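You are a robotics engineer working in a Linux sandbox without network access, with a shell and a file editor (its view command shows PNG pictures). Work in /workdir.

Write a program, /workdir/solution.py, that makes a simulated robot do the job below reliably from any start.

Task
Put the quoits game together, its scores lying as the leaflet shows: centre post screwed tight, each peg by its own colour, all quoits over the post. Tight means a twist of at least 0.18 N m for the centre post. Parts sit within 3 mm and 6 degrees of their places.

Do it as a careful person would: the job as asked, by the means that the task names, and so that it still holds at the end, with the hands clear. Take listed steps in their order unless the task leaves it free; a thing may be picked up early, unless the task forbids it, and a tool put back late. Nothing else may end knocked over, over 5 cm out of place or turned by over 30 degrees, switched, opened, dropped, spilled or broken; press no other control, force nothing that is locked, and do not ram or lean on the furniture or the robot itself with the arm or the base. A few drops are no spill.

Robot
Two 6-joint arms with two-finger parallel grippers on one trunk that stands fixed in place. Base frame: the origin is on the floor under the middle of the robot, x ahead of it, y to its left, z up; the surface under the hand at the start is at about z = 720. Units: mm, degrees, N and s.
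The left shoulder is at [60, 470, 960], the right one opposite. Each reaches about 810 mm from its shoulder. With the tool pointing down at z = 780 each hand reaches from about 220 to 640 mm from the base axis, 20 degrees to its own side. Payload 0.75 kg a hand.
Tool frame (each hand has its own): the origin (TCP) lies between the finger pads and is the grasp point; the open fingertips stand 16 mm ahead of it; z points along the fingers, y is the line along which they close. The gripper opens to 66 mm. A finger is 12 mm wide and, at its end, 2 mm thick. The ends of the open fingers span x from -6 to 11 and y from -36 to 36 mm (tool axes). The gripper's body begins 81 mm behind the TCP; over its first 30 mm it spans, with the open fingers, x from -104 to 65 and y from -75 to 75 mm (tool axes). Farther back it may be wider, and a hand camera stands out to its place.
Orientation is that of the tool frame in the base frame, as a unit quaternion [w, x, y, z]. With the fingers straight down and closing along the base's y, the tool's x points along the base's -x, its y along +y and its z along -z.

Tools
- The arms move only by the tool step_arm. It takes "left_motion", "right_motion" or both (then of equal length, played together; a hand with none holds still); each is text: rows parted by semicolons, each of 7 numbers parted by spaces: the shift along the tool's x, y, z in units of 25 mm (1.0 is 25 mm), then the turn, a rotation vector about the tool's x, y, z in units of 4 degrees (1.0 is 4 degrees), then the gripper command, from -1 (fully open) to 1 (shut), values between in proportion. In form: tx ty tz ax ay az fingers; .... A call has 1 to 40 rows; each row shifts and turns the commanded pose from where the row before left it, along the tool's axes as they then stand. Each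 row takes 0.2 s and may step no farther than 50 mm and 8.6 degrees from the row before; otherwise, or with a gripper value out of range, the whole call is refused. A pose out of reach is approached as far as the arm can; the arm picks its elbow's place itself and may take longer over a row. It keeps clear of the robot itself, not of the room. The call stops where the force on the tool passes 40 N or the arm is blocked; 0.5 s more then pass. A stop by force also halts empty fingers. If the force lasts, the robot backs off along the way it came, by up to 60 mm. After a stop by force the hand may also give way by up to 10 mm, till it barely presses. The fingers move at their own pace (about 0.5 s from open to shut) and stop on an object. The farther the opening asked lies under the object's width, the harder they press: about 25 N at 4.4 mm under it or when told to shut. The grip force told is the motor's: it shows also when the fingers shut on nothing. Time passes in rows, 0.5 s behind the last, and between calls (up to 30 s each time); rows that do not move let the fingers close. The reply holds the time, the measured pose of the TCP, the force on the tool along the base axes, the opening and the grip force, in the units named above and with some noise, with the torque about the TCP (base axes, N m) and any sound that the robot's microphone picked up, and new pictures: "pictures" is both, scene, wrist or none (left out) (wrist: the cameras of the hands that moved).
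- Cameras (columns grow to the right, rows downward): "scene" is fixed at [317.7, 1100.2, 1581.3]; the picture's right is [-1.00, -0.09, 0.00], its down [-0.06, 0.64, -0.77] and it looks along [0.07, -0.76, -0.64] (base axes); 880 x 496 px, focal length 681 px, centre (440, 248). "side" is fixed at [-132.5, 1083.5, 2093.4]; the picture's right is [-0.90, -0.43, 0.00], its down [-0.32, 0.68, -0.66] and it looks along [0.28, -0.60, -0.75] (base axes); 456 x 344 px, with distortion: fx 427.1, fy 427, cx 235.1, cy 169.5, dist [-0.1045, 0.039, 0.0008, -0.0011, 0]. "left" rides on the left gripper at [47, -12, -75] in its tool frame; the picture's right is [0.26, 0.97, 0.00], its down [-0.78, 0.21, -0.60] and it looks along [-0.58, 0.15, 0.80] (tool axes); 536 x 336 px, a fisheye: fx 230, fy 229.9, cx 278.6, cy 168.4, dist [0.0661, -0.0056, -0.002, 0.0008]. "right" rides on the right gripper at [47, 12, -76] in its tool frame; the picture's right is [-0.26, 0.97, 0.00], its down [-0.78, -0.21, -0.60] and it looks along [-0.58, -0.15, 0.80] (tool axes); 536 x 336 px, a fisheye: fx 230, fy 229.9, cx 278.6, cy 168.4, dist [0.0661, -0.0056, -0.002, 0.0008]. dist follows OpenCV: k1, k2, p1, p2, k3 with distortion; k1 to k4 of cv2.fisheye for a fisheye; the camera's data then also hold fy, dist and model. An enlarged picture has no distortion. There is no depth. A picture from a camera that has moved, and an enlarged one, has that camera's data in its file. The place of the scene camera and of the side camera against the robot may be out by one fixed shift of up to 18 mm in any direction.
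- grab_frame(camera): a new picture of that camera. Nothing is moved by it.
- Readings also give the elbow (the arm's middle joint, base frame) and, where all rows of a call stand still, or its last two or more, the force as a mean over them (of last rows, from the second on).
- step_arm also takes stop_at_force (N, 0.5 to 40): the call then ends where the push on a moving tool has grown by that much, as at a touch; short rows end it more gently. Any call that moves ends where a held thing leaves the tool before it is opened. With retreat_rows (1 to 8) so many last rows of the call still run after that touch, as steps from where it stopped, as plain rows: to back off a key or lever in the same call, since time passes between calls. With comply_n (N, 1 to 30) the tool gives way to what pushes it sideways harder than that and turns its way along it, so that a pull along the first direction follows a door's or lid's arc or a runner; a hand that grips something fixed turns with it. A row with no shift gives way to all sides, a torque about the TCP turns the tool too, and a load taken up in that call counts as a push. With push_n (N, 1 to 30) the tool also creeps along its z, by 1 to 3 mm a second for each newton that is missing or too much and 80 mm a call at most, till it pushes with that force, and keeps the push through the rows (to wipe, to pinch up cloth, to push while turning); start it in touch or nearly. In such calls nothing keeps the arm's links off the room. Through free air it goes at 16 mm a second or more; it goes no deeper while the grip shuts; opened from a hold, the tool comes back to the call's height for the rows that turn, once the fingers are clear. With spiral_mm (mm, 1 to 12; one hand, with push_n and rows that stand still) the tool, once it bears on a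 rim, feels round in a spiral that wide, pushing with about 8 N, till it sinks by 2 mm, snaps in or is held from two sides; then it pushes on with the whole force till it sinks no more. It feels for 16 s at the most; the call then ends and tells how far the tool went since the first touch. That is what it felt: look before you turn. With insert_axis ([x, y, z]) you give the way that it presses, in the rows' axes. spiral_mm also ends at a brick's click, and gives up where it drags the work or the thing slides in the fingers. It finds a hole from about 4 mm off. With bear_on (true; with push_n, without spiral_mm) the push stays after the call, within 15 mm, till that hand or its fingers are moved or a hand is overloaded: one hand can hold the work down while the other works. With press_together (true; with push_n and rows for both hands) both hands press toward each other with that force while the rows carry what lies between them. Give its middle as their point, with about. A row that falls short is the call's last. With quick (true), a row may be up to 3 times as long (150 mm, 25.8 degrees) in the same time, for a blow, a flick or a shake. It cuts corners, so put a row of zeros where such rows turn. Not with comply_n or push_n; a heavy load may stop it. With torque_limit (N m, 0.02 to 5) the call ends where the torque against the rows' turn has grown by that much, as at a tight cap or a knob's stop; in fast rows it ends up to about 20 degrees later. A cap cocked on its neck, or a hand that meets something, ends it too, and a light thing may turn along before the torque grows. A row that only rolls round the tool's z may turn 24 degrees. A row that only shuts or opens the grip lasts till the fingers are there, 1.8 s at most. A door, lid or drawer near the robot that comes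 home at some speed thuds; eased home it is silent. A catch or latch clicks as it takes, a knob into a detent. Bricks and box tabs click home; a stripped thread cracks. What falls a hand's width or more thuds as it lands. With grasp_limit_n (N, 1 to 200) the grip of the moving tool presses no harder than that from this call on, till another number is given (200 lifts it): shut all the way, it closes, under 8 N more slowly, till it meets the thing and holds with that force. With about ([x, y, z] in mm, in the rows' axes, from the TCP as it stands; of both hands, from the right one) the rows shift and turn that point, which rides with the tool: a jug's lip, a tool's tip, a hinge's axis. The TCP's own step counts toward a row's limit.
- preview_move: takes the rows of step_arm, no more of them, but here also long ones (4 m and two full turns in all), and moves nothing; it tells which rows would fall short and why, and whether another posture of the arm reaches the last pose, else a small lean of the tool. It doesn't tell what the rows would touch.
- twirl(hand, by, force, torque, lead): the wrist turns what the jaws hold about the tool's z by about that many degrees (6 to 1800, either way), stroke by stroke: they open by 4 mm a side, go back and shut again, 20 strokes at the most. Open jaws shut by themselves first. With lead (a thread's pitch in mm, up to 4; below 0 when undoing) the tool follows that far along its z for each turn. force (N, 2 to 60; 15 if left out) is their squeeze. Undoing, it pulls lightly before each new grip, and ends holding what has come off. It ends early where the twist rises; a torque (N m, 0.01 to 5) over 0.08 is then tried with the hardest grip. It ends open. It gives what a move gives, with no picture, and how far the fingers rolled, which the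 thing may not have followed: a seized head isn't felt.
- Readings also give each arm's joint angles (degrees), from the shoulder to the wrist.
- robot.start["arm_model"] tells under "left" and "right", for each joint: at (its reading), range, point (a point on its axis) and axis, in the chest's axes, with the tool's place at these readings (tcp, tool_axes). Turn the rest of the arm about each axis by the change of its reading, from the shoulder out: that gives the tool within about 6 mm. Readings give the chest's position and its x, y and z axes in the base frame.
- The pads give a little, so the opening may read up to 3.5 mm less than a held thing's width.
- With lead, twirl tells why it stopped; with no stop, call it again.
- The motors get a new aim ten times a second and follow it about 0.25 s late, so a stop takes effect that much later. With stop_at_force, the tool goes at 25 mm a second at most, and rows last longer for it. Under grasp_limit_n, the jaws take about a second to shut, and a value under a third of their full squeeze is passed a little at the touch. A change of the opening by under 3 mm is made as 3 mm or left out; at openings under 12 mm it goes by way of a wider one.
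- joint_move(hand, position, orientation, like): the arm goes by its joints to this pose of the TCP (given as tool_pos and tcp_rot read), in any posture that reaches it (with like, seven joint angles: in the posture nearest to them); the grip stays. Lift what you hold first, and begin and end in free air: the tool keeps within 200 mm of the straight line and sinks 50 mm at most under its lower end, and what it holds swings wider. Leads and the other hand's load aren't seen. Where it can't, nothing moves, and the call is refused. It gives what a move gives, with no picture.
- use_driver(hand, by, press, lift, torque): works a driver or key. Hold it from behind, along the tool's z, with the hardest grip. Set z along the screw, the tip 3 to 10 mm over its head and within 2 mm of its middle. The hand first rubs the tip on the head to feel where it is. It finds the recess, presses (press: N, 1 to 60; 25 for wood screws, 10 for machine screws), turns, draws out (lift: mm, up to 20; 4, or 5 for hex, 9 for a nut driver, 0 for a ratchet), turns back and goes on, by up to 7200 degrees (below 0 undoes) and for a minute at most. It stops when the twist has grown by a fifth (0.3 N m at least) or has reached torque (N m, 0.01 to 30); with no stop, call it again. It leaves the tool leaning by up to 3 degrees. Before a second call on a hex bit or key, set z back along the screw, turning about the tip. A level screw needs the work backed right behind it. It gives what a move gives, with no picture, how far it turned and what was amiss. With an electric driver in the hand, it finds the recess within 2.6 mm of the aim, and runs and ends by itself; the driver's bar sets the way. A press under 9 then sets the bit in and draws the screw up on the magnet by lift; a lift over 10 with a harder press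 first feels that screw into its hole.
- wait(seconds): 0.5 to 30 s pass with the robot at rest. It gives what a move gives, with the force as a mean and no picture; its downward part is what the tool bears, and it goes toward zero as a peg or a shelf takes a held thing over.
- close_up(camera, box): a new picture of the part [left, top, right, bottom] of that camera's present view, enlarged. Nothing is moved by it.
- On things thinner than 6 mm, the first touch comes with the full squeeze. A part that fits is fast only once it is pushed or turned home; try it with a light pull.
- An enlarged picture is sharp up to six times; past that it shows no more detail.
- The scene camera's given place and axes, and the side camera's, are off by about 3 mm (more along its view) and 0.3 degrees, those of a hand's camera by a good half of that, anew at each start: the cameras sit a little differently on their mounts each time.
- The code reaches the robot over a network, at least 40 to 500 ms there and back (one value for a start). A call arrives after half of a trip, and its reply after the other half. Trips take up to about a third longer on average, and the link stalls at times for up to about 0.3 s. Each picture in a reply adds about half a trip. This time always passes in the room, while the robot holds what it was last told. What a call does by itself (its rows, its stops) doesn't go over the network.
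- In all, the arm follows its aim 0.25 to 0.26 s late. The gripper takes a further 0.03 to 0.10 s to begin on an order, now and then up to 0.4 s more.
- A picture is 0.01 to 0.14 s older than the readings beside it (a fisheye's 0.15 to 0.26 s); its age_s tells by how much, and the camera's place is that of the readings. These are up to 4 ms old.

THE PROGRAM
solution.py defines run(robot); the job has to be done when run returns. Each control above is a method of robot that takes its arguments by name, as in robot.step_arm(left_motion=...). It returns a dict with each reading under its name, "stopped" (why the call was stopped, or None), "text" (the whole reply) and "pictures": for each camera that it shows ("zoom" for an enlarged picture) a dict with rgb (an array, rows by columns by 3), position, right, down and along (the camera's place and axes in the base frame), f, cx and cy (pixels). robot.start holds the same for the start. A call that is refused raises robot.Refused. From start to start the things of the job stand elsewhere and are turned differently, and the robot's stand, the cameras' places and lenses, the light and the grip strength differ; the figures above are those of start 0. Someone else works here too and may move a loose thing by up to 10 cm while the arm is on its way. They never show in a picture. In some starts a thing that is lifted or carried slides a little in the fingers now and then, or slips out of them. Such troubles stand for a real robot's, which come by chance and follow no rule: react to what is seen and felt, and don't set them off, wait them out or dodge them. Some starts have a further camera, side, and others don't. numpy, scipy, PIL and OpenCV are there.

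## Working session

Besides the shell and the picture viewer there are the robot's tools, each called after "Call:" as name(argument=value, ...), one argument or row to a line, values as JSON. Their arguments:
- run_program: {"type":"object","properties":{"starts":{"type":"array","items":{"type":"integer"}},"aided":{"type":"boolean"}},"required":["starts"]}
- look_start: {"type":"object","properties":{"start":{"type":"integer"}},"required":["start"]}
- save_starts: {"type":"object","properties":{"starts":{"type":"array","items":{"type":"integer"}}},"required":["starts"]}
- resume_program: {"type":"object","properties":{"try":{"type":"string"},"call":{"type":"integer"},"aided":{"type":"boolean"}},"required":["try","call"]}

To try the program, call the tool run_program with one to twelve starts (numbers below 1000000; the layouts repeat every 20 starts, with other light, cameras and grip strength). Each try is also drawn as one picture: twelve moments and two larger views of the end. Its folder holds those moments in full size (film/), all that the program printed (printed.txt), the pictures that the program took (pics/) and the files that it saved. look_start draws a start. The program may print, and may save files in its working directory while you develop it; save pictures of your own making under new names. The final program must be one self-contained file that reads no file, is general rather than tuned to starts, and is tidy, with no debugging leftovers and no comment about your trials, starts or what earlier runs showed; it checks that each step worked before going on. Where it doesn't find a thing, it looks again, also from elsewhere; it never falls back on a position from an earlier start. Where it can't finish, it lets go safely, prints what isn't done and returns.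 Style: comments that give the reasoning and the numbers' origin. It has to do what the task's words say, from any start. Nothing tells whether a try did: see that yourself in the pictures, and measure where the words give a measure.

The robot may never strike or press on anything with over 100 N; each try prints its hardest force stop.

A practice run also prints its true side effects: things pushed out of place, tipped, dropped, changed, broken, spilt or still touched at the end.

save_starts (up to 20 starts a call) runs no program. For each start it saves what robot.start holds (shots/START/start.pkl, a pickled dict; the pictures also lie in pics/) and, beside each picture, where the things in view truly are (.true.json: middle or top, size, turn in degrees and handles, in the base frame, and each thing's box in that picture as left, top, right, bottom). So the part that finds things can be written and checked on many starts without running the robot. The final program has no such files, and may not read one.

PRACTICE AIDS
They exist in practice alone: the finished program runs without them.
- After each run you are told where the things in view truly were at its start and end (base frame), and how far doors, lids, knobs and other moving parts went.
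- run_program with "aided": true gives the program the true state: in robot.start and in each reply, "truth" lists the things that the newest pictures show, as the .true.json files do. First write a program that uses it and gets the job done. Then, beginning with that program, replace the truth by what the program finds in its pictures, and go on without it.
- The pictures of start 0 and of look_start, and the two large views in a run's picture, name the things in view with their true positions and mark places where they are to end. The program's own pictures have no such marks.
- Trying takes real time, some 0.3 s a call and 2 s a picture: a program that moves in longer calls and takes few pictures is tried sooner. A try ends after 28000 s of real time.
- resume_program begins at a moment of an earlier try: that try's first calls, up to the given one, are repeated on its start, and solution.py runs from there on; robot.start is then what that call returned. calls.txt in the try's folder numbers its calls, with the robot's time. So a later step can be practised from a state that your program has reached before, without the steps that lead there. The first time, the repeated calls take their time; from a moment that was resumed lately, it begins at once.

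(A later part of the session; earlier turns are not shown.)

```bash
cd /workdir; ls runs | tail -14; ls runs/052_start119; grep TRUE runs/052_start119/dbg.txt | tail -12; tail -15 runs/052_start119/printed.txt; ls v | grep mc; awk '{print $2}' /tmp/mc/o1 | sort | uniq -c
```

```text
050_start107
051_start107
052_start112
052_start113
052_start114
052_start115
052_start116
052_start117
052_start118
052_start119
052_start82
052_start84
052_start86
052_start87
calls.txt
ck_018.pkl
ck_181.pkl
ck_200.pkl
ck_354.pkl
ck_408.pkl
ck_465.pkl
ck_529.pkl
ck_589.pkl
ck_605.pkl
ck_619.pkl
ck_650.pkl
dbg.txt
film
film.png
log.pkl
ov
pics
printed.txt
solution.py
      TRUE yellow quoit peg [410.0, 175.0, 770.0] yaw -17.0 tilt 0
      TRUE yellow quoit peg [410.0, 175.0, 770.0] yaw -17.0 tilt 0
      TRUE red quoit peg [406.0, 9.0, 771.0] yaw -139.0 tilt 2 [727.0, 814.0]
      TRUE blue quoit peg [244.0, 179.0, 770.0] yaw 17.0 tilt 0 [727.0, 813.0]
      TRUE green quoit peg [240.0, 11.0, 770.0] yaw -44.0 tilt 0 [727.0, 813.0]
      TRUE yellow quoit peg [410.0, 174.0, 770.0] yaw -17.0 tilt 0 [727.0, 813.0]
      TRUE centre post [325.0, 93.0, 795.0] yaw -46.0 tilt 0 [744.0, 847.0]
      TRUE red quoit peg [406.0, 9.0, 771.0] yaw -139.0 tilt 2 [727.0, 814.0]
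      TRUE blue quoit peg [244.0, 179.0, 770.0] yaw 17.0 tilt 0 [727.0, 813.0]
      TRUE green quoit peg [240.0, 11.0, 770.0] yaw -44.0 tilt 0 [727.0, 813.0]
      TRUE yellow quoit peg [410.0, 174.0, 770.0] yaw -17.0 tilt 0 [727.0, 813.0]
      TRUE centre post [325.0, 93.0, 795.0] yaw -46.0 tilt 0 [744.0, 847.0]
centre post: the left arm stopped: stopped in row 7 (left hand): the held thing left the tool; the commanded pose is now the measured one
quoit 2: the lower bar is not where it was
The post took a twist of about 0.33 N m.
The game is put together.
mc1047.png
      1 UNDONE
     79 ok
```

View /workdir/runs/052_start119/film.png

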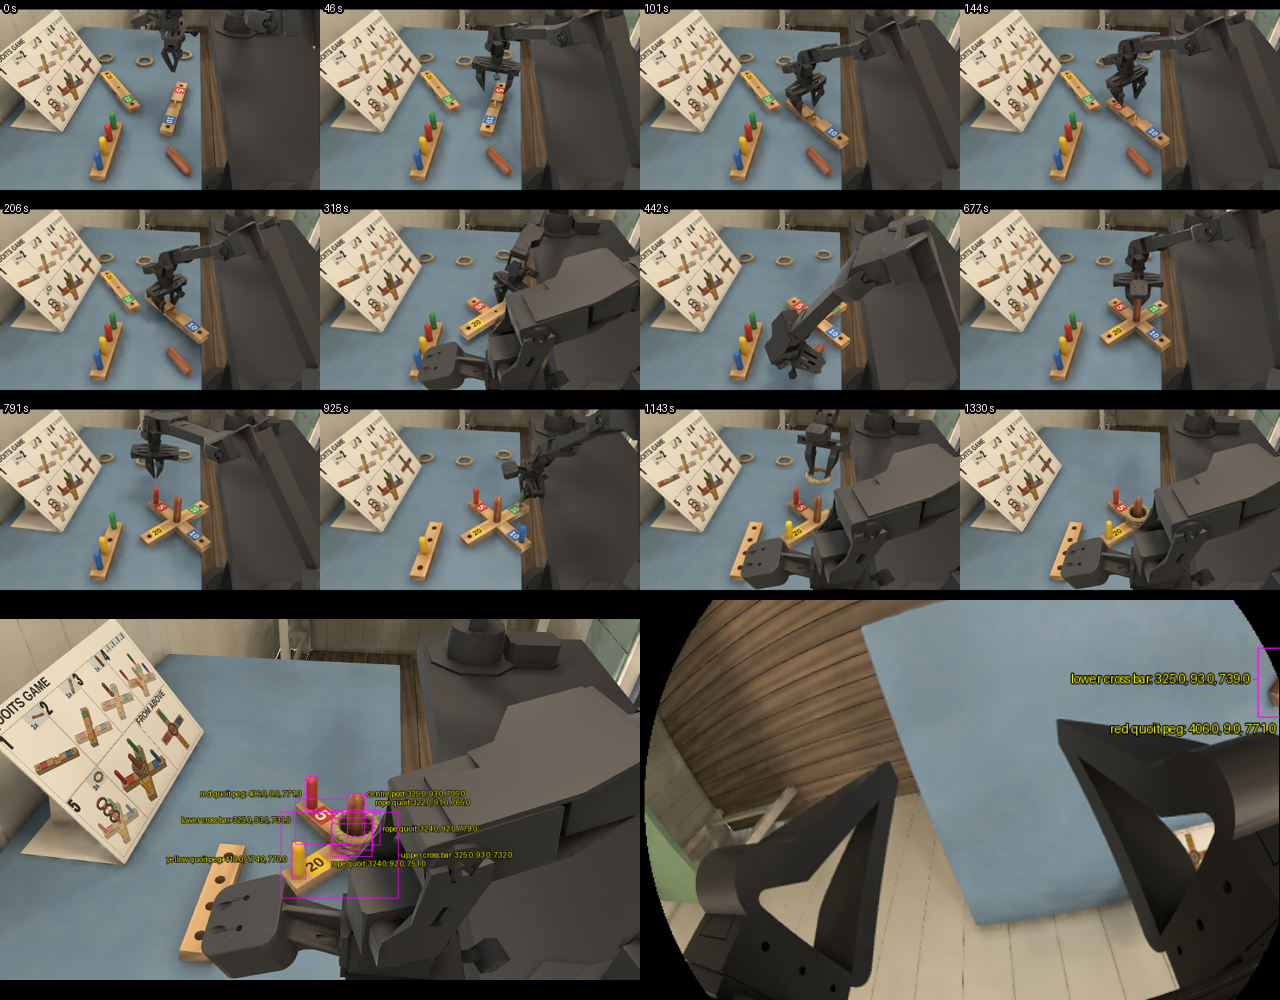

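View /workdir/v/mc1047.png

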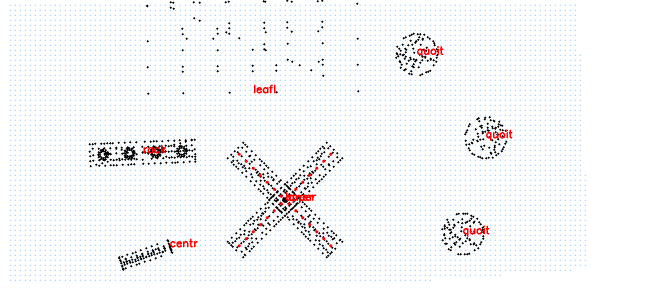

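```bash
cd /workdir; cat src/t_mc.py; wc -l parts/*.py; grep -n "no clear way" parts/*.py
```

```text
# dry runs on shuffled layouts
import sys; sys.path.insert(0,'/workdir/src')
from t_plan import *
def shuffle(J,seed):
    W,P=J.world,J.planner; rng=np.random.default_rng(seed)
    for t in [W.lower,W.upper,W.post,*W.quoits]:
        for _ in range(200):
            d=rz(rng.uniform(0,360))[:,0]*rng.uniform(0,100); m=apply(t.local,t.shape.middle)*(1,1,0)
            L=shift(*(m+d))@pose(rz(rng.uniform(0,360)))@shift(*-m)@t.local; pts=apply(W.table.pose@L,t.shape.cloud)
            c=m+d
            if W.clearance(pts,[t])>12 and P.on_table(pts+0.3*(c-pts)) and c[0]>215 and pts[:,0].min()>180 and min(np.linalg.norm((c-a.kinematics.shoulder)[:2]) for a in J.arms)<(690 if t in W.quoits else 660): t.put(W.table,L,NUDGED); break
def one(seed):
    J,rob=setup(str(seed%20)); shuffle(J,seed); out=[]
    def d(*a):
        if a[0]=='TAKE': out.append('%s/%s%.0f'%(a[1][:3] if a[1][0]!='q' else 'q',a[2][0],a[3]))
        elif a[0]=='SET DOWN': out.append('>%d,%d'%tuple(a[2][:2]))
        elif a[0]=='site': out.append('site(%d %d,%d %d)'%(a[1],*a[2][:2],a[3]))
        elif a[0]=='SETBACK' and '!!'+str(a[1]) not in out: out.append('!!'+str(a[1]))
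    core.dbg=d; core.print=lambda *a:0; t0=time.time()
    try: J.assemble(); J.finish()
    except Exception: traceback.print_exc()
    print(seed,'UNDONE' if not all(J.done(t) for t in J.world.kit[1:]) else 'ok','%.0fs'%(time.time()-t0),' '.join(out),flush=True)
    return J
def draw(J,extra=(),f0='/workdir/v/map.png'):
    W,P=J.world,J.planner; im=np.full((600,1300,3),255,'u1'); f=lambda p:(int(650-p[1]),int(750-p[0]))
    for x in range(170,750,10):
        for y in range(-640,640,10):
            if P.on_table(np.array([[x,y,0.]])): cv2.circle(im,f((x,y)),1,(255,200,150),-1)
    for t in W.things:
        for p in apply(t.pose,t.shape.cloud): cv2.circle(im,f(p),2,(0,0,0),-1)
        cv2.putText(im,t.name[:5],f(t.pose[:3,3]),0,.7,(0,0,255),2) if 'peg' not in t.name else 0
    if P.site is not None:
        for p in P.cross_lines(P.site): cv2.circle(im,f(p),3,(0,0,255),-1)
    im=cv2.resize(im,None,fx=.5,fy=.5,interpolation=cv2.INTER_AREA); cv2.imwrite(f0,im); return im
if __name__=='__main__':
    for s in sys.argv[1:]:
        J=one(int(s))
        if not all(J.done(t) for t in J.world.kit[1:]): draw(J,f0='/workdir/v/mc%s.png'%s)
   153 parts/p1_geometry.py
   234 parts/p2_shapes.py
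   203 parts/p3_vision.py
   437 parts/p4_world.py
   311 parts/p5_arm.py
   238 parts/p6_plan.py
   329 parts/p7_hands.py
   331 parts/p8_job.py
  2236 total
parts/p5_arm.py:228:            raise Setback("no clear way for the %s arm" % self.hand)
```

```bash
cd /workdir; cat parts/p8_job.py
```

```text
# ---------------------------------------------------------------------------------------------
# The job, in the leaflet's order: lower bar, upper bar, post, pegs, quoits.
# ---------------------------------------------------------------------------------------------

class Job(Hands):
    TIGHT = 0.18   # N m, from the task
    AMPLE = 0.26   # N m: that, and three times the reading's noise
    GAP, TILT = 2.0, 4.5  # mm and degrees: the task's 3 and 6, less what a picture may be off
    STROKE = 150   # degrees to either side; the wrist rolls 175
    RUN_IN = 1400  # degrees that the post turns freely: a little short of the thread's four turns

    def __init__(self, robot):
        super().__init__(robot)
        world = self.world
        # Seen from above, the leaflet has the scores running anticlockwise red, yellow, blue, green.
        arms = {"red": (-1, 0), "yellow": (0, -1), "blue": (1, 0), "green": (0, 1)}
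        self.seats = {world.upper: pose(rz(90)), world.post: shift(z=BAR_HEIGHT)}
        for peg, colour in zip(world.pegs, COLOURS):
            self.seats[peg] = shift(*np.multiply(arms[colour], HOLE_AT), BAR_HEIGHT - TENON_LENGTH)
        self.faulty = []   # parts that the last inspection showed to sit badly
        self.turned = 0.0  # degrees by which the post has been screwed down
        self.drags = []    # N m read while it ran freely, which is mostly the wrist's own friction
        self.twists = []   # N m beyond that, each time that it turned no farther

    def done(self, part):
        world = self.world
        if part.parent is not world.lower or part in world.quoits:
            return part.parent is world.lower
        return part not in self.faulty and (part is not world.post or self.screwed())

    def screwed(self):
        """Amply tight in two goes, or at least as tight as the fingers get it in five."""
        return sum(torque > self.AMPLE for torque in self.twists) >= 2 or len(self.twists) >= 5

    def prepare_site(self):
        """Lays the lower bar where the arms reach the whole cross, and clears the room for it."""
        world, planner = self.world, self.planner
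        for _ in range(4):
            moving = planner.choose_site()
            dbg("site", moving, planner.site[:3, 3], heading(planner.site[:, 0]))
            for thing in planner.in_the_way(planner.site, moving):
                self.put_aside(thing)
            if not moving:
                return
            self.carry(world.lower, [planner.site])

    def join_bars(self, upper):
        lower, seat = self.world.lower, self.seats[upper]
        self.prepare_site()
        arm, _ = self.bring(upper, lower, [seat], "fit")
        place = aim = self.anchor(lower, seat)

        def sink(places, stride=2.6):
            self.lower_to(arm, upper, places, stride)
            lower.loosen(NUDGED)
            return self.height_over(arm, upper, place)

        for _ in range(3):
            dbg("JOIN")
            # The stud enters the bar's hole 26 mm above the seat, the notches meet at 24 mm.
            self.hover(arm, upper, aim, 33, 0.5)
            height = sink([shift(z=18) @ aim()])
            if height < 22:
                height = sink([shift(z=-3) @ place()])
            if 4 < height < 20:  # an edge has caught; rocking by more than the arm's give frees it
                dbg("WIGGLE")
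                rocking = [place() @ shift(*3.5 * rz(angle)[:2, 0], height - 5) for angle in range(0, 1080, 135)]
                height = sink(rocking + [shift(z=z) @ place() for z in (height - 7, -3)], 1.5)
            if height <= 4:
                return self.let_go(arm, upper, lower, seat, SEATED)
            missed = (inv(place()) @ upper.pose)[:2, 3]
            aim = self.anchor(lower, seat @ shift(*np.clip(-0.4 * missed, -1, 1)))
            arm.lift(25, 4)
        raise Setback("the bars don't go together")

    def stand_post(self):
        """The post lies on its side, and must be held from its top to be turned. Should it topple,
        it would roll far; so it is first taken in among the kit, away from the table's edge."""
        world, planner, post = self.world, self.planner, self.world.post
        amid = np.mean([thing.pose[:3, 3] for thing in (post, world.lower, world.rack)], axis=0)
        spots, seats = [], turned(world.lower.pose @ self.seats[post])
        for variants in itertools.islice(planner.spots(post, np.eye(4), amid), 80):
            if len(spots) < 96 and planner.direct(post, seats, "screw", T=variants[0])[0] < 3:
                spots += [inv(world.table.pose) @ T for T in variants]
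        post.stances = [post.stances[0], np.eye(4)]
        arm, spot = self.bring(post, world.table, spots, "stand")
        inward = shift(*(spot[:2, 3] - apply(post.pose, post.shape.middle)[:2])) @ arm.pose
        points = arm.cloud(arm.width, (post, post.local))
        if arm.reaches(inward, arm.width) and arm.room(arm.line(arm.pose, inward, 20), points) > 12:
            dbg("INWARD")
            arm.slide([inward], 20)
        self.set_down(arm, post, spot)

    def mount_post(self):
        """Sets the post onto the stud, whose top 9 mm go in before the thread takes."""
        lower, post = self.world.lower, self.world.post
        if not post.upright():
            self.stand_post()
            if not (self.seek(post) and post.upright()):
                raise Setback("the post fell over")
        arm, seat = self.bring(post, lower, turned(self.seats[post]), "screw")
        place = self.anchor(lower, seat)
        for _ in range(4):
            dbg("MOUNT")
            self.hover(arm, post, place, 22, 0.6)
            self.lower_to(arm, post, [shift(z=4) @ place()], 2.6)
            lower.loosen(NUDGED)
            if self.height_over(arm, post, place) < 10:
                post.put(lower, inv(lower.pose) @ post.pose, SEATED)
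                return arm
            arm.lift(20, 4)
        raise Setback("the post doesn't go onto its stud")

    def grip_post(self, arm, grip):
        """Takes the mounted post with the wrist wound back for a stroke. Shut off its axis, the
        fingers would drag the cross about."""
        lower, post = self.world.lower, self.world.post
        top = self.anchor(lower, shift(z=BAR_HEIGHT + grip.tool[2, 3]))
        start = arm.kinematics.side * -self.STROKE

        def goal():
            q = arm.joints(pose(looking_down(0), top()[:3, 3]))
            return arm.kinematics.forward(np.append(q[:5], start + arm.tool.error[5]))

        if distance(arm.pose, goal()) > 15:
            self.reach_for(arm, goal, grip.opening, 45)
        else:
            arm.roll(start, 20)
            lower.loosen(NUDGED)
            post.loosen((0.3, 0.3, 1, 0.5, 0.5, 0))
            arm.look()
            offset, turn = arm.error(goal(), (0, 0, 0))
            if np.linalg.norm(offset * (1, 1, 0.2)) > 2.3 or np.linalg.norm(turn[:2]) > 2:
                arm.lift(45)
                self.reach_for(arm, goal, grip.opening, 45)
        self.close_on(arm, post, grip)

    def screw_post(self, post):
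        """Four turns take it home. The hand leans on it meanwhile, so that the cross doesn't turn along."""
        lower = self.world.lower
        if post.parent is lower:
            move = self.planner.direct(post, [post.pose], "screw", [lower, self.world.upper])[1]
            if move is None:
                raise Setback("no arm gets to the post")
            arm, grip = move.arm, move.grip
        else:
            arm = self.mount_post()
            grip = arm.grip
        grip = grip._replace(opening=60)
        for _ in range(14):
            if not arm.grip:
                self.grip_post(arm, grip)
            arm.grip = grip
            arm.press(15, (0, 0, 0))
            self.stroke(arm)
            arm.press(0, (0, 0, 0))
            arm.release()
            if self.screwed():
                lower.loosen(NUDGED)
                post.loosen(SEATED)
                arm.lift(70)
                return arm.look()
        raise Setback("the post doesn't get tight")

    def stroke(self, arm):
        """One clockwise stroke of the wrist. A brisk one would overrun the stop and swing back, which
        slackens the post again; so the last part goes step by step, on till the fingers slip."""
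        side = arm.kinematics.side

        def roll(angle, pace, **options):
            before = arm.tool.q[5]
            stopped = arm.roll(side * min(side * arm.aim[5] + angle, self.STROKE), pace, **options)
            if stopped and "torque" not in stopped:
                raise Setback("the %s arm stopped: %s" % (arm.hand, stopped))
            self.turned = self.RUN_IN if stopped else self.turned + side * (arm.tool.q[5] - before)
            dbg("stroke" if pace > 2 else "  wind", self.turned, stopped and stopped[:60], arm.reply[arm.hand + "_ft_torque"][2], arm.reply[arm.hand + "_contact_force"], arm.width)
            return arm.reply[arm.hand + "_ft_torque"][2]

        if self.turned < self.RUN_IN - 10:
            self.drags.append(roll(self.RUN_IN - self.turned, 8, torque_limit=0.12))
            arm.press(15, (0, 0, 0))
        firm = []  # the twists read since the post met its seat; it turns 10 degrees more at most
        while side * arm.aim[5] < self.STROKE - 1 and len(firm) < (4 if max(firm, default=0) > self.AMPLE else 12):
            if len(firm) in (4, 8):  # a weak grip needs nearly all its friction for the twist
                arm.press(9, (0, 0, 0))
            beyond = roll(4, 2) - np.median(self.drags)
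            firm += [beyond] * bool(firm or beyond > 0.12)  # four times the reading's noise
        if len(firm) >= 4:
            self.twists.append(max(firm))
            dbg("TWIST", self.twists[-1])

    def plant_peg(self, peg):
        lower, seat = self.world.lower, self.seats[peg]
        off = inv(lower.pose @ seat) @ peg.pose
        in_hole = not peg.missing and peg.upright() and np.linalg.norm(off[:2, 3]) < 6 and off[2, 3] < TENON_LENGTH - 2
        if in_hole and peg.parent is not lower:  # left there by a setback; it must not be pulled out
            for arm in self.arms:
                if arm.held is peg:
                    self.leave_peg(arm, peg, lower, seat)
            peg.put(lower, seat, SEATED)
        if peg.parent is not lower:
            self.insert_peg(peg, lower, seat)
        self.faulty.append(peg)
        self.press_home(peg)

    def press_home(self, peg):
        """A peg takes up to 25 N to go home, more than the grip holds, so it is pressed from above.
        The joints' friction takes about 6 N off what is asked."""
        world, seat = self.world, self.seats[peg]
        self.empty_hands()
        T = world.lower.pose @ seat
        move = self.planner.direct(peg, [T], "press", T=T)[1]
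        if move is None:
            raise Setback("no arm gets onto the %s" % peg.name)
        arm, tip, goal = move.arm, (3, 0, FINGERTIP), self.anchor(world.lower, seat @ move.grip.tool)

        def on_top():
            return shift(*apply(peg.pose, PEG_LENGTH * UP) - apply(world.lower.pose @ seat, PEG_LENGTH * UP)) @ goal()

        dbg("TAMP", arm.hand, untwist(move.grip.tool))
        self.line_up(arm, on_top, move.grip.opening, TENON_LENGTH, 1.0)
        dbg("   top", untwist(inv(seat) @ peg.local), peg.misses)
        arm.slide([on_top()], 2.6, touching=True)
        arm.press(8, tip, shift(z=-3) @ on_top())
        arm.push_down((13, 19, 25, 30, 34, 34, 25), tip, goal())  # which also draws a cocked peg upright
        world.lower.loosen(NUDGED)
        peg.put(world.lower, seat, SEATED)
        arm.lift(50, 6)
        arm.look()

    def ring_post(self, quoit):
        """The fingers hold the quoit from within and straddle the post as they lower it. The palm
        would meet the post's top 10 mm short of the cross, so the first quoit falls that far."""
        world, lower = self.world, self.world.lower
        level = BAR_HEIGHT + ROPE_RADIUS * (1 + 2 * sum(q.parent is lower for q in world.quoits))
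        above = max(level + 3, 42)
        arm, seat = self.bring(quoit, lower, turned(shift(z=above)), "fit", [world.post, *world.quoits])
        place = self.anchor(lower, seat)
        dbg("RING")
        self.hover(arm, quoit, place, BAR_HEIGHT + POST_LENGTH + 20 - above, 1.2)
        self.lower_to(arm, quoit, [place()], 8)
        if self.height_over(arm, quoit, place) > 25:
            arm.lift(50)
            raise Setback("the %s caught on the post" % quoit.name)
        self.let_go(arm, quoit, lower, shift(z=level), (3, 3, 2, 3, 3, 0), 110)

    def inspect(self):
        """Looks at the cross aslant from several sides, as heights hardly show from above. A seat
        leaves its part only two ways to be out of place: too high, or askew."""
        world, lower = self.world, self.world.lower
        self.recover()
        self.empty_hands()
        parts, views = [part for part in self.seats if part.parent is lower], []
        lower.loosen(NUDGED)
        for part in parts:
            part.put(lower, self.seats[part], SEATED)
        for turn in (-50, 50):
            views.append(self.look_at(apply(lower.pose, 40 * UP), 190, turn, 30))
        for turn, part in itertools.product((100, -100, 0), parts):
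            if part.seen not in views:
                views.append(self.look_at(apply(part.pose, part.shape.middle), 150, turn, 15))
        self.faulty = []
        for part in parts:
            off = inv(self.seats[part]) @ part.local
            dbg("INSPECT", part.name, untwist(off), part.seen in views, part.misses)
            if part in world.pegs and part.seen not in views:
                world.lose(part)
            elif off[2, 3] > self.GAP or angle_between(off[:3, 2], UP) > self.TILT:
                self.faulty.append(part)
        dbg("TRUTH", self, "peg", "post")

    def attempt(self, step, part):
        told = set()
        for _ in range(8):
            if self.done(part):
                break
            try:
                dbg("STEP", part.name, self)
                self.recover()
                step(part)
                self.faulty = [other for other in self.faulty if other is not part]
                dbg("seated", part.name, untwist(inv(self.seats.get(part, np.eye(4))) @ part.local), part.misses)
            except Setback as why:
                dbg("SETBACK", why)
                if str(why) not in told:
                    told.add(str(why))
                    print("%s: %s" % (part.name, why))
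        return self.done(part)

    def plant_pegs(self):
        """Plants the pegs that aren't home, till an inspection finds them all so."""
        for _ in range(3):
            planted = [self.attempt(self.plant_peg, peg) for peg in self.world.pegs]
            with contextlib.suppress(Setback):
                self.inspect()
            if planted == [self.done(peg) for peg in self.world.pegs]:
                return

    def assemble(self):
        world = self.world
        if self.attempt(self.join_bars, world.upper) and self.attempt(self.screw_post, world.post):
            self.plant_pegs()
            for quoit in sorted(world.quoits, key=lambda quoit: min(arm.away(quoit) for arm in self.arms)):
                self.attempt(self.ring_post, quoit)
            self.plant_pegs()  # the hands have worked close by them since

    def finish(self):
        """Puts down what is still held, takes the hands clear and tells what isn't done."""
        with contextlib.suppress(Setback):
            self.recover()
            self.empty_hands()
        for arm in self.arms:
            with contextlib.suppress(Setback):
                if arm.held:
                    self.lay_down(arm)
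                self.park(arm)
        undone = ["the %s is not in place" % part.name for part in self.world.kit[1:] if not self.done(part)]
        if self.twists:
            print("The post took a twist of about %.2f N m." % max(self.twists))
            undone += ["the post may not be tight"] * bool(max(self.twists) < self.TIGHT)
        print("Not done: %s." % "; ".join(undone) if undone else "The game is put together.")


def run(robot):
    job = Job(robot)
    try:
        job.survey()
        job.assemble()
    except Exception as why:  # whatever it was, the hands must still let go safely
        print("Giving up: %s." % why)
    job.finish()
```

```bash
cd /workdir; cat parts/p5_arm.py
```

```text
# ---------------------------------------------------------------------------------------------
# One arm: moving it to true poses, gripping, and looking with its camera.
# ---------------------------------------------------------------------------------------------

class Setback(Exception):
    """A step did not go as planned; look again and start it anew."""


class Arm:
    PLATFORM_X, PLATFORM_Z = 174.0, 824.0  # front edge and top of the plate that the arms stand on
    COLUMN = 125.0                         # the controller keeps this far from the arm's own base
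    # Each joint is a spring with friction; both were read off its lag behind the command.
    STIFFNESS = np.array([0.75, 4.6, 4.0, 0.18, 0.65, 0.18])  # N m for each degree
    FRICTION = np.array([0.3, 0.55, 0.35, 0.2, 0.1, 0.25])    # degrees by which it trails

    def __init__(self, robot, world, hand):
        start = robot.start
        self.robot, self.world, self.hand = robot, world, hand
        self.kinematics = Kinematics(start["arm_model"][hand], np.array(start["chest position"]))
        self.command = self.read_pose(start)
        self.sag = np.zeros(6)         # commanded less read joint angles, were there no friction
        self.opening = self.width = FULL_OPENING  # as ordered, and as read
        self.grip = None               # the hold that the fingers have, or were last told to take
        self.tint, self.parked = Picture.TABLE_TINT, False
        self.previews = {}             # what the controller said of poses close to the robot
        self.mount = inv(self.command) @ camera_pose(start["pictures"][hand])
        self.tool = Tool(world.kalman, self.kinematics, self.command)
        self.camera = Frame(world.kalman, self.tool, self.mount, (2.5, 2.5, 2.5, 0.2, 0.2, 0.2))
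        self.fingers = Frame(world.kalman, self.tool, np.eye(4), np.zeros(6))

    def read_pose(self, reply):
        return pose(Rotation.from_quat(np.roll(reply[self.hand + "_tcp_rot"], -1)).as_matrix(),
                    reply[self.hand + "_tool_pos"])

    @property
    def pose(self):
        return self.tool.pose

    @property
    def held(self):
        return next((thing for thing in self.world.kit if thing.parent is self.tool), None)

    def away(self, thing):
        return np.linalg.norm(thing.pose[:3, 3] - self.kinematics.shoulder)

    def holds(self, thing):
        return thing.shape.span[0] < self.width < thing.shape.span[1]

    # Looking

    def find_fingers(self, data):
        """The camera sits a few mm off its nominal mount; the fingertips in its picture tell how."""
        picture = Picture(data)
        picture.classify(self.tint)
        M, J = self.fingers.seen_from(self.camera)
        fit = picture.fit(gripper_shape(round(self.width)), M, J @ self.world.kalman.P @ J.T + 0.01 * np.eye(6),
                          lambda points, _: np.ones(len(points), bool), (9, 4, 2, 2))
        return fit.quality > 0.7 and self.world.absorb(self.fingers, self.camera, fit)

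    def look(self, data=None):
        data = data or self.robot.grab_frame(camera=self.hand)["pictures"][self.hand]
        self.tool.moved(camera_pose(data) @ inv(self.mount))
        picture = Picture(data)
        picture.mask(inv(self.camera.local), gripper_shape(round(self.width)).solids[:4])
        self.tint = picture.classify(self.tint)
        view = View(picture, self.camera, self.world.things)
        self.world.take_in(view)
        return view

    # Calls to the robot

    def note(self, reply):
        self.reply, self.width, self.parked = reply, reply[self.hand + "_width"], False
        self.tool.moved(self.read_pose(reply))
        return reply

    def motion(self, path, opening):
        """Commanded joint angles, as the argument that gives the robot their rows."""
        poses = [self.command] + [self.kinematics.forward(q) for q in path]
        rows = [(*untwist(inv(A) @ B) / np.repeat([25, 4], 3), 1 - 2 * opening / FULL_OPENING)
                for A, B in zip(poses, poses[1:])]
        return {self.hand + "_motion": "; ".join(" ".join("%.6f" % v for v in row) for row in rows)}

    def play(self, path, **options):
        """Runs commanded joint angles. Returns why the robot stopped early, or None."""
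        path = self.arc(self.aim, path[0], 45)[:-1] + list(path)  # the last aim may lie far beyond a halted tool
        for piece in (path[first:first + 40] for first in range(0, len(path), 40)):
            try:
                reply = self.note(self.robot.step_arm(**self.motion(piece, self.opening), **options))
            except self.robot.Refused as why:
                raise Setback("a move was refused: %s" % why) from None
            # After a stop the controller starts anew from where the tool is.
            self.command = self.read_pose(reply) if reply["stopped"] else self.kinematics.forward(piece[-1])
            if reply["stopped"]:
                return reply["stopped"]
        return None

    def allowed(self, T, opening):
        """Would the controller let the tool come down to T? Close to the robot it has to be asked,
        as it also keeps off housings that stand out up to 30 mm from the plate and the column."""
        descent = [self.joints(shift(z=height) @ T) for height in (100, 65, 30, 0)]
        key = (*descent[-1].round(), opening)
        if key not in self.previews and min(self.off_body(q, self.cloud(opening)) for q in descent) < 30:
            descent = self.commands(descent)
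            approach = list(np.linspace(self.aim, descent[0], 7)[1:-1])
            with contextlib.suppress(self.robot.Refused):
                reply = self.robot.preview_move(**self.motion(approach + descent, opening))
                short = re.findall(r"\d+", reply.get(self.hand + " hand would fall short", "").split("(")[0])
                self.previews[key] = all(int(row) <= len(approach) for row in short)
                dbg("   preview", T[:3, 3], short)
        return self.previews.get(key, True)

    def run(self, path, touching=False):
        """A move that must go through. In free air, the joints that moved in its last rows show
        their sag, and the others bound it."""
        stopped = self.play(path)
        if stopped:
            raise Setback("the %s arm stopped: %s" % (self.hand, stopped))
        if self.held and not self.holds(self.held):
            raise Setback("the %s slipped out" % self.held.name)
        if not touching:
            if distance(self.command, self.read_pose(self.reply)) > 40:  # twice what it sags
                raise Setback("the %s arm is held back" % self.hand)
            went, lag = path[-1] - path[max(0, len(path) - 6)], self.aim - self.tool.q
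            self.sag = np.where(abs(went) > 2 * self.FRICTION + 0.3, lag - np.sign(went) * self.FRICTION,
                                np.clip(self.sag, lag - self.FRICTION, lag + self.FRICTION))

    @property
    def aim(self):
        return self.kinematics.inverse(self.command)

    def set_fingers(self, opening):
        self.opening = opening
        self.play([self.aim] * 4)

    def release(self):
        self.set_fingers(self.grip.opening)
        self.grip = None

    # Paths, as lists of true joint angles

    def joints(self, T):
        return self.kinematics.inverse(T, spare=4.0)

    @staticmethod
    def rows(A, B, stride):
        """Rows needed from A to B: stride mm each, and turns well within the 8.6 degrees allowed."""
        return max(distance(A, B) / stride, np.linalg.norm(rotvec(A[:3, :3].T @ B[:3, :3])) / 7)

    def line(self, A, B, stride):
        n, move = int(self.rows(A, B, stride)) + 1, untwist(inv(A) @ B)
        return [self.joints(A @ twist(move * k / n)) for k in range(1, n + 1)]

    def arc(self, a, b, stride):
        """Straight in joint space, which keeps off the joints' limits."""
        poses = [self.kinematics.forward(q) for q in np.linspace(a, b, 9)]
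        n = int(8 * max(self.rows(A, B, stride) for A, B in zip(poses, poses[1:]))) + 1
        return list(np.linspace(a, b, n + 1)[1:])

    def commands(self, path, way=0.0):
        """What to command for true joint angles, with each joint going that way (-1 to 1)."""
        return [q - self.tool.error + self.sag + way * self.FRICTION for q in path]

    def cloud(self, opening, load=None):
        """Points on the gripper and on its load (a thing and its pose), in the tool frame."""
        points = gripper_shape(round(opening)).cloud
        return np.vstack([points, apply(load[1], load[0].shape.cloud)]) if load else points

    def in_range(self, T, reserve=8.0):
        return 170 < np.linalg.norm(self.kinematics.wrist(T)) < self.kinematics.stretch - reserve

    def reaches(self, T, opening, reserve=8.0):
        """Can the arm take this pose, with some mm and degrees in reserve for corrections?"""
        k = self.kinematics
        if not self.in_range(T, reserve):
            return False
        q = k.inverse(T)
        read = q - self.tool.error
        spare = reserve * np.array([1, 0.3, 1, 1, 1, 1])  # a degree at the shoulder is 10 mm at the tool
        singular = read[4] < 15  # a straight wrist
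        if singular or (read < k.low + spare).any() or (read > k.high - spare).any():
            return False
        return self.off_body(q, self.cloud(opening)) > reserve / 2

    def off_body(self, q, points):
        """Clearance of points of the tool frame from the robot itself, both truly and by the
        readings, which the controller goes by."""
        points = np.vstack([apply(self.kinematics.forward(q - error), points) for error in (0, self.tool.error)])
        return min(np.maximum(points[:, 0] - self.PLATFORM_X, points[:, 2] - self.PLATFORM_Z).min(),
                   np.linalg.norm((points - self.kinematics.shoulder)[:, :2], axis=1).min() - self.COLUMN)

    def room(self, path, points):
        """Least clearance along a path, from the things, the table and the robot itself. The last
        counts only where the path comes closer to the robot than its ends have to."""
        body, table = [self.off_body(q, points) for q in path], self.world.table.pose[2, 3]
        least = min(body) if min(body) < min(body[0], body[-1]) - 1 else 60.0
        for q in path:
            read = q - self.tool.error
            if (read < self.kinematics.low).any() or (read > self.kinematics.high).any():
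                return -1.0
            there = apply(self.kinematics.forward(q), points)
            least = min(least, there[:, 2].min() - table, self.world.clearance(there, [self.held]))
        return least

    def travel(self, goal, opening=None):
        """Goes up, across and down to the goal, as low as leaves 25 mm of room on the way across."""
        held, start = self.held, self.pose
        points = self.cloud(max(self.width, opening or 0), held and (held, held.local))
        routes = []
        for height in (0, 840, 880, 920, 960, 1000, 1050):
            A, B = (shift(z=max(0, height - T[2, 3])) @ T for T in (start, goal))
            rise, fall = self.line(start, A, 20), self.line(B, goal, 20)
            a, b = self.joints(A), self.joints(B)
            # The TCP goes straight, or else the arm folds in on the way to get round the leaflet.
            straight = [self.joints(pose(self.kinematics.forward(a + s * (b - a))[:3, :3], (A + s * (B - A))[:3, 3]))
                        for s in (1 / 3, 2 / 3)]
            for via in (straight, [], [(a + b) / 2 + (0, -25, 30, 0, 0, 0)]):
                corners = [a, *via, b]
                across = [q for one, other in zip(corners, corners[1:]) for q in self.arc(one, other, 32)]
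                room = self.room([a] + across, points)
                routes.append((room, rise, across, fall))
                if room > 25:
                    break
            if room > 25:
                break
        room, rise, across, fall = max(routes, key=lambda route: route[0])
        if room < 5:
            raise Setback("no clear way for the %s arm" % self.hand)
        opening = self.opening if opening is None else opening
        if opening != self.opening:
            self.run(self.commands(rise))
            self.opening, rise = opening, []
        # A repeated row at each corner lets the arm, which trails by a row, get there.
        self.run(self.commands(rise + rise[-1:] + across + across[-1:] + fall + fall[-1:]))

    def error(self, goal, point):
        """How far the tool is from the goal: mm at a point of the tool frame, and degrees."""
        T = self.pose
        return apply(goal, point) - apply(T, point), rotvec(goal[:3, :3] @ T[:3, :3].T)

    def settle(self, goal, point, tolerance):
        """Brings a point of the tool frame to within the tolerance of where goal() has it.

        The tool arrives by a slow descent, and every joint going the way it will go in the descent
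        that follows, so that its friction is already taken up. The joints stick and slip by about
        0.1 degree, so the approach is repeated, with the mean sag so far, till one lands well."""
        def miss():
            offset, turn = self.error(goal(), point)
            return max(np.linalg.norm(offset * (1, 1, 0.3)), 2 * (np.linalg.norm(turn) - 0.3))

        sags = []
        for attempt in range(10):
            T = goal()
            if not self.reaches(T, self.opening, 1.0):
                raise Setback("the target has got out of reach")
            above = shift(z=10) @ T
            ease = np.clip((self.joints(shift(z=-15) @ T) - self.joints(above)) / 0.4, -1, 1)
            way = np.where(ease > -0.02, 1.0, -1.0)
            first, back = self.commands([self.joints(above)], way)[0], way * (2 * self.FRICTION + 0.9)
            descent = self.commands(self.line(above, T, 2.6), ease)
            self.run(self.arc(self.aim, first - back, 16) + [first - back * (k / 5) ** 2 for k in range(5, -1, -1)]
                     + descent + descent[-1:])
            sags.append(self.aim - self.tool.q - ease * self.FRICTION)
            self.sag, allowed = np.mean(sags, axis=0), tolerance * (1 + attempt / 8)
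            if attempt in (0, 9) or miss() < allowed:  # else the readings alone show it to be off
                self.look()
                if miss() < allowed:
                    break

    def slide(self, goals, stride=8.0, touching=False):
        """Short straight moves through the goals. A joint that hardly has to turn is left at ease."""
        commands = []
        for A, B in zip([self.pose] + goals, goals):
            path = self.line(A, B, stride)
            commands += self.commands(path + path[-1:], np.clip((path[-1] - self.joints(A)) / 0.4, -1, 1))
        self.run(commands, touching)

    def lift(self, height, stride=10.0):
        self.slide([shift(z=height) @ self.pose], stride)

    def press(self, force, point, goal=None):
        """Leans straight down on a point of the tool frame: each joint is commanded as far beyond
        where it stands, or where the goal has it, as it gives under that force. Merely commanding
        a lower pose would bend the arm so that the tool shoves outward by 0.7 mm for each newton.
        No force takes the load off again."""
        q = self.tool.q + self.tool.error
        heights = np.array([apply(self.kinematics.forward(q + 0.01 * e), point)[2] for e in np.eye(6)])
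        levers = (apply(self.pose, point)[2] - heights) / np.radians(0.01) / 1000
        aim = self.commands([q if goal is None else self.joints(goal)])[0] + force * levers / self.STIFFNESS
        self.run(list(np.linspace(self.aim, np.append(aim[:5], self.aim[5]), 5)[1:]), touching=True)
        self.tool.strained()

    def push_down(self, forces, point, goal):
        """Presses a point of the tool frame down toward where the goal has it, with these forces in
        turn. The joints' friction lets it stray sideways, which cocks a peg; the aim makes up for that."""
        lead, offset = np.zeros(2), self.error(goal, point)[0]
        for force in forces:
            self.press(force, point, shift(*lead, max(-offset[2] - 3, -1)) @ goal)
            offset = self.error(goal, point)[0]
            dbg("     push", force, offset, self.reply[self.hand + "_contact_force"], self.width)
            dbg("PEGS", self)
            lead = np.clip(lead + 0.6 * offset[:2], -4, 4)
            if offset[2] > 6:  # it has slid off
                break
        self.press(0, point)

    def roll(self, angle, pace, **options):
        """Turns the last joint alone to that angle, pace degrees a row."""
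        goal = np.append(self.aim[:5], angle)
        path = np.linspace(self.aim, goal, int(abs(angle - self.aim[5]) / pace) + 2)
        return self.play([*path[1:], goal], **options)
```

```bash
cd /workdir; cat parts/p7_hands.py
```

```text
# ---------------------------------------------------------------------------------------------
# Handling the parts.
# ---------------------------------------------------------------------------------------------

class Hands:
    """Looking for things, taking them and setting them down, with either arm."""

    # Where a hand hovers to look the table over: x, y (toward its own side), yaw and lean. The
    # first four cover the arm's half of it; the rest see behind things and out to the edges.
    STATIONS = [(330, 100, 0, -12), (370, 120, -20, 22), (370, 330, 0, 22), (330, 340, 20, -12),
                (330, 560, 50, 5), (450, 480, 10, 25), (470, 300, -80, 5), (400, 60, -70, 15), (300, 200, 90, 0)]
    SPREAD = 56.0  # opened to this, the fingers press a quoit from within with their full force

    def __init__(self, robot):
        self.robot, self.world = robot, World()
        self.arms = [Arm(robot, self.world, hand) for hand in ("left", "right")]
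        self.planner = Planner(self.world, self.arms)
        self.racked = {}  # where each peg stood in the rack

    def park(self, arm):
        if not arm.parked:
            arm.travel(pose(looking_down(0), (300, np.sign(arm.kinematics.shoulder[1]) * 540, 1000)))
            arm.parked = True

    def free(self, arm):
        """Gets the other arm out of this arm's way."""
        for other in self.arms:
            if other is not arm:
                self.park(other)

    # Finding

    def sweep(self, arm, stations, wanted=None):
        """Pictures from above, till the wanted thing is found; each with its camera's pose."""
        side, views = np.sign(arm.kinematics.shoulder[1]), []
        for x, y, yaw, lean in stations:
            if wanted and not wanted.missing:
                break
            with contextlib.suppress(Setback):  # the leaflet may stand in the way of a station
                arm.travel(pose(looking_down(side * yaw, lean), (x, side * y, 1000)), FULL_OPENING)
                views.append((arm.look().picture, arm.camera.pose))
        self.park(arm)
        return views

    def survey(self):
        world, views = self.world, []
        for arm in self.arms:
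            arm.find_fingers(self.robot.start["pictures"][arm.hand])
            arm.look(self.robot.start["pictures"][arm.hand])
        for arm in self.arms[::-1]:
            views += self.sweep(arm, self.STATIONS[:4])
        world.fit_leaflet(views)
        dbg("leaflet", world.leaflet.pose[:3, 3], heading(world.leaflet.pose[:, 0]))
        for thing in world.kit:
            if not self.seek(thing) and thing not in world.quoits:
                raise Setback("the %s is nowhere to be seen" % thing.name)
        world.fit_rack()
        self.racked = {peg: inv(world.rack.pose) @ peg.pose for peg in world.pegs}
        self.planner.map_table(views)

    def look_at(self, point, away, turn=0.0, slant=0.0):
        """Points a hand camera at a point from that far away, if it can at that slant; turn asks for
        another side. A hand with a load does the looking itself, so that the load stays low."""
        options = []
        arms = [arm for arm in self.arms if arm.held] or self.arms
        for arm, yaw, lean in itertools.product(arms, range(0, 360, 30), (0, 15, -15, 30, 45)):
            R = looking_down(yaw, lean)
            T = pose(R, point - away * R[:, 2])
            strain = self.planner.strain(arm, T, FULL_OPENING, arm.held, 0)
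            if strain is not None:
                side = wrap(yaw - turn - heading(point - arm.kinematics.shoulder))
                options.append((strain + lean_cost(lean - slant) + (side / 45) ** 2 + arm.parked, arm, T))
        for _, arm, T in sorted(options, key=lambda option: option[0])[:1]:
            self.free(arm)
            arm.travel(T, None if arm.held else FULL_OPENING)
            return arm.look()
        return None

    def seek(self, thing):
        """Looks for a missing thing: where it was, from three sides, and then all over the table."""
        for turn in (0, 90, -90):
            if thing.known and thing.missing:
                dbg("SEEK", thing.name, turn)
                self.look_at(apply(thing.pose, thing.shape.middle), 240, turn)
        for arm in sorted(self.arms, key=lambda arm: arm.away(thing)):
            if thing.missing and not any(other.held for other in self.arms):
                dbg("SWEEP for", thing.name, arm.hand)
                self.free(arm)
                self.sweep(arm, self.STATIONS, thing)
        return not thing.missing

    @staticmethod
    def anchor(frame, local):
        """A function that tells the pose of a place on the frame as it is known by then. It raises
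        a Setback where the frame is gone, or has moved so far that the plan may not hold."""
        planned = frame.pose @ local

        def now():
            T = frame.pose @ local
            if frame.misses or distance(T, planned) > 15 or np.linalg.norm(untwist(inv(T) @ planned)[3:]) > 10:
                raise Setback("the %s is not where it was" % frame.name)
            return T
        return now

    # Taking and setting down

    def close_on(self, arm, thing, grip):
        arm.grip, from_within = grip, thing in self.world.quoits
        # Flung open, the tapered fingers would wedge a quoit hard against the table. So they go
        # by the gripper's least step, 3 mm, till they lag by the 4.4 mm of their full force.
        while from_within and arm.opening < min(arm.width + 4.4, self.SPREAD):
            arm.set_fingers(arm.opening + 3)
        arm.set_fingers(self.SPREAD if from_within else 0)
        dbg("closed", arm.width, arm.reply[arm.hand + "_grip_force"], arm.reply["stopped"])
        if not arm.holds(thing):
            raise Setback("the fingers missed the %s" % thing.name)

    def line_up(self, arm, goal, opening, height, tolerance):
        """Looks at goal() from above, and brings the empty fingers to that height over it."""
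        self.free(arm)
        arm.travel(shift(z=height + 65) @ goal(), FULL_OPENING)
        arm.look()
        arm.opening = opening
        arm.settle(lambda: shift(z=height) @ goal(), PAD, tolerance)

    def reach_for(self, arm, goal, opening, height):
        self.line_up(arm, goal, opening, height, 1.3)
        arm.slide([goal()], 6, touching=True)

    def take(self, thing, move):
        arm, grip, goal = move.arm, move.grip, self.anchor(thing, move.grip.tool)
        dbg("TAKE", thing.name, arm.hand, grip.cost, untwist(grip.tool), arm.joints(goal()))
        self.reach_for(arm, goal, grip.opening, 32)
        arm.look()
        arm.error(goal(), PAD)  # dev
        # The closing fingers centre the thing; along x and z it stays where it is.
        off = untwist(inv(arm.pose) @ goal()) * (1, 0, 1, 0, 1, 0)
        self.close_on(arm, thing, grip)
        thing.put(arm.tool, twist(off) @ inv(grip.tool), IN_HAND)
        thing.fallen = False
        before = thing.local  # dev
        arm.lift(45, 8)
        thing.loosen(IN_HAND)
        arm.look()
        dbg("in hand", untwist(thing.local @ inv(before)), arm.width)

    def hover(self, arm, thing, place, height, tolerance):
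        """Brings the held thing to that height over place(). It may have slid on the way."""
        def goal():
            return shift(z=height) @ place() @ inv(thing.local)

        held = thing.local
        arm.travel(shift(z=55) @ goal())
        thing.loosen(IN_HAND)
        arm.look()
        slid = untwist(thing.local @ inv(held))
        if max(np.linalg.norm(slid[:3]), np.linalg.norm(slid[3:])) < 8:  # else the plan may not hold
            arm.settle(goal, thing.local[:3, 3], tolerance)
            if not thing.misses:
                return
        raise Setback("the %s has shifted in the fingers" % thing.name)

    @staticmethod
    def lower_to(arm, thing, places, stride):
        arm.slide([place @ inv(thing.local) for place in places], stride, touching=True)

    @staticmethod
    def height_over(arm, thing, place):
        """Looks how far the held thing still is above place()."""
        thing.loosen(IN_HAND)
        arm.tool.strained()
        arm.look()
        dbg("   at", untwist(inv(place()) @ thing.pose), arm.reply[arm.hand + "_contact_force"], arm.width)
        return (inv(place()) @ thing.pose)[2, 3]

    def let_go(self, arm, thing, base, local, sigmas, rise=70):
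        arm.release()
        thing.put(base, local, sigmas)
        arm.lift(rise)
        return arm.look()

    def set_down(self, arm, thing, spot):
        table = self.world.table
        dbg("SET DOWN", thing.name, spot[:3, 3])
        self.hover(arm, thing, self.anchor(table, spot), 18, 1.5)
        self.lower_to(arm, thing, [shift(z=-2) @ table.pose @ spot], 4)
        self.let_go(arm, thing, table, spot, NUDGED)

    def draw_in(self, quoit):
        """Rakes a quoit nearer that lies too far out for a sure hold: the leaning fingertips need
        only get just inside it. They aren't spread, as their corners would dig into the rope."""
        arm = min(self.arms, key=lambda arm: arm.away(quoit))
        out, floor = unit((quoit.pose[:3, 3] - arm.kinematics.shoulder) * (1, 1, 0)), self.world.table.pose[2, 3]

        def tips(offset, lean, depth=0):
            return low_grip(quoit.pose[:3, 3] + offset, looking_down(heading(out), lean), floor - depth, 16)

        hooks = [(-short * out, lean) for short, lean in itertools.product((6, 12, 18), (22, 30, 36, 42))
                 if arm.reaches(tips(-short * out, lean), 16, 5.0)]
        if not hooks:
            raise Setback("the %s is out of reach" % quoit.name)
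        (offset, lean), rope = hooks[0], apply(quoit.pose, quoit.shape.cloud)
        dbg("DRAW IN", offset, lean)
        way = max((rz(angle) @ out * -90 for angle in (0, 30, -30)),
                  key=lambda way: self.world.clearance(np.vstack([rope + way / 2, rope + way]), [quoit]))
        self.reach_for(arm, self.anchor(quoit, inv(quoit.pose) @ tips(offset, lean)), 16, 28)
        # As the arm folds it sags 10 mm less, and the wrist would straighten if the lean stayed.
        arm.slide([tips(offset + way, lean - 15, 10)], 6, touching=True)
        dbg("raked", arm.pose[:3, 3], arm.reply[arm.hand + "_contact_force"])
        quoit.put(self.world.table, shift(*0.8 * way) @ quoit.local, (10, 10, *NUDGED[2:]))
        arm.lift(70)
        arm.look()

    def bring(self, thing, base, seats, purpose, near=()):
        """Takes the thing in a grip that gets it to one of the seats on base, by way of the table
        if need be. Returns the arm that holds it, and that seat."""
        self.empty_hands(keep=thing)
        for _ in range(4):
            held = isinstance(thing.parent, Tool)
            if not held and not self.seek(thing):
                raise Setback("the %s is nowhere to be seen" % thing.name)
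            if not held and (purpose == "stand" or thing.fallen):
                view = self.look_at(apply(thing.pose, thing.shape.middle), 110, 90)
                if thing.misses:
                    continue
                if view and thing.seen is view and purpose == "stand":
                    self.world.tell_ends(thing, view)
            places = [base.pose @ seat for seat in seats]
            move = self.planner.relayed(thing, places, purpose, near) if places else None
            if move is None and thing in self.world.quoits and not held:
                self.draw_in(thing)
                continue
            if move is None:
                raise Setback("no arm can move the %s" % thing.name)
            if not held:
                self.take(thing, move)
            for place, seat in zip(places, seats):
                if place is move.place:
                    return move.arm, seat
            self.set_down(move.arm, thing, inv(self.world.table.pose) @ move.place)
        raise Setback("the %s doesn't get within reach" % thing.name)

    def carry(self, thing, places):
        """Moves the thing to one of these places on the table."""
        table = self.world.table
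        arm, spot = self.bring(thing, table, [inv(table.pose) @ place for place in places], "carry")
        self.set_down(arm, thing, spot)

    def put_aside(self, thing):
        self.carry(thing, sum(itertools.islice(self.planner.spots(thing, thing.resting(), thing.pose[:3, 3]), 10), []))

    def insert_peg(self, peg, base, seat):
        """Puts the peg into the hole at the pose seat on base, and lets go only once it is in: let
        go on the rim, it would topple and roll off. What the camera misjudges changes with the side
        that it looks from, so after two misses the hand takes another."""
        seats = turned(seat)
        for _ in range(3):
            arm, chosen = self.bring(peg, base, seats, "fit" if peg.upright() else "stand")
            if any(self.feel_in(arm, peg, base, chosen, tilt) for tilt in (12, -12)):
                return self.leave_peg(arm, peg, base, seat)
            seats = [T for T in seats if angle_between(T[:3, 0], chosen[:3, 0]) > 50]
        raise Setback("the %s doesn't go into its hole" % peg.name)

    def leave_peg(self, arm, peg, base, seat):
        """Lets go of a peg in its hole, where it stays as high and as askew as it is."""
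        off = inv(base.pose @ seat) @ peg.pose
        self.let_go(arm, peg, base, seat @ pose(turn_onto(UP, off[:3, 2]), off[2, 3] * UP), SEATED)

    def feel_in(self, arm, peg, base, seat, tilt):
        """One try at a hole; True if the peg went in, else it is lifted off again.

        The tenon has 0.4 mm of play a side, less than the arm can hold to. So the peg is tilted till
        its edge dips into the hole, drawn across to the far rim and raised: that finds the hole from
        2 mm off. It tilts along the fingers' closing line, as it swings the other way."""
        side = inv(peg.local)[:3, 1]

        def askew(angle, ahead, height):
            return seat @ pose(rot(np.cross(UP, side) * angle), side * ahead + height * UP)

        tilt = next((angle for angle in (tilt, -tilt)
                     if arm.reaches(base.pose @ askew(angle, 0, 25) @ inv(peg.local), arm.width, 5.0)), 0)
        dbg("PLANT", tilt)
        self.hover(arm, peg, self.anchor(base, askew(tilt, -tilt / 4, 0)), 25, 0.8)
        held = peg.local  # it may swing as it goes in; the hand must not follow that
        steps = (tilt, -tilt / 4, 15), (tilt, tilt / 4, 13), (tilt / 2, tilt / 6, 12), (0, tilt / 12, 11)
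        self.lower_to(arm, peg, [base.pose @ askew(*step) for step in steps], 1.5)
        # A peg sticks from 4 mm deep on, and lifting it then would lift the cross: so in doubt it
        # is pressed harder before it is taken to be on the rim.
        for forces, limit in (((4, 7), TENON_LENGTH), ((10, 13, 16, 16, 10), TENON_LENGTH - 1.5)):
            arm.push_down(forces, PAD, base.pose @ seat @ inv(held))
            base.loosen(NUDGED)
            if self.height_over(arm, peg, lambda: base.pose @ seat) > limit:
                arm.lift(25, 4)
                return False
        return True

    def empty_hands(self, keep=None):
        for arm in self.arms:
            if arm.held in self.world.pegs and arm.held is not keep:
                self.insert_peg(arm.held, self.world.rack, self.racked[arm.held])
            elif arm.held and arm.held is not keep:
                self.put_aside(arm.held)

    def lay_down(self, arm):
        """The last resort: lowers what is held onto whatever is below it, and lets go there."""
        world, thing = self.world, arm.held
        points = apply(arm.pose, arm.cloud(arm.width, (thing, thing.local)))
        drops = np.arange(0, max(points[:, 2].min() - world.table.pose[2, 3], 1), 2)
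        drop = next((d for d in drops if world.clearance(points - d * UP, [thing]) < 2), drops[-1])
        with contextlib.suppress(Setback):
            arm.slide([shift(z=-drop) @ arm.pose], 6, touching=True)
        arm.release()
        world.lose(thing)
        arm.lift(70)

    def recover(self):
        """After a setback: what is still in the fingers, and where has the rest gone?"""
        world = self.world
        for arm in self.arms:
            if arm.held:
                arm.set_fingers(arm.opening)  # a stop also halts the fingers
                if not arm.holds(arm.held):
                    dbg("LOST", arm.held.name, arm.width)
                    world.lose(arm.held)
            if arm.grip and not arm.held:
                arm.release()
        for thing in world.kit:
            if thing.parent is world.table and thing.misses and not self.seek(thing) and thing is not world.lower:
                thing.parent = None
```

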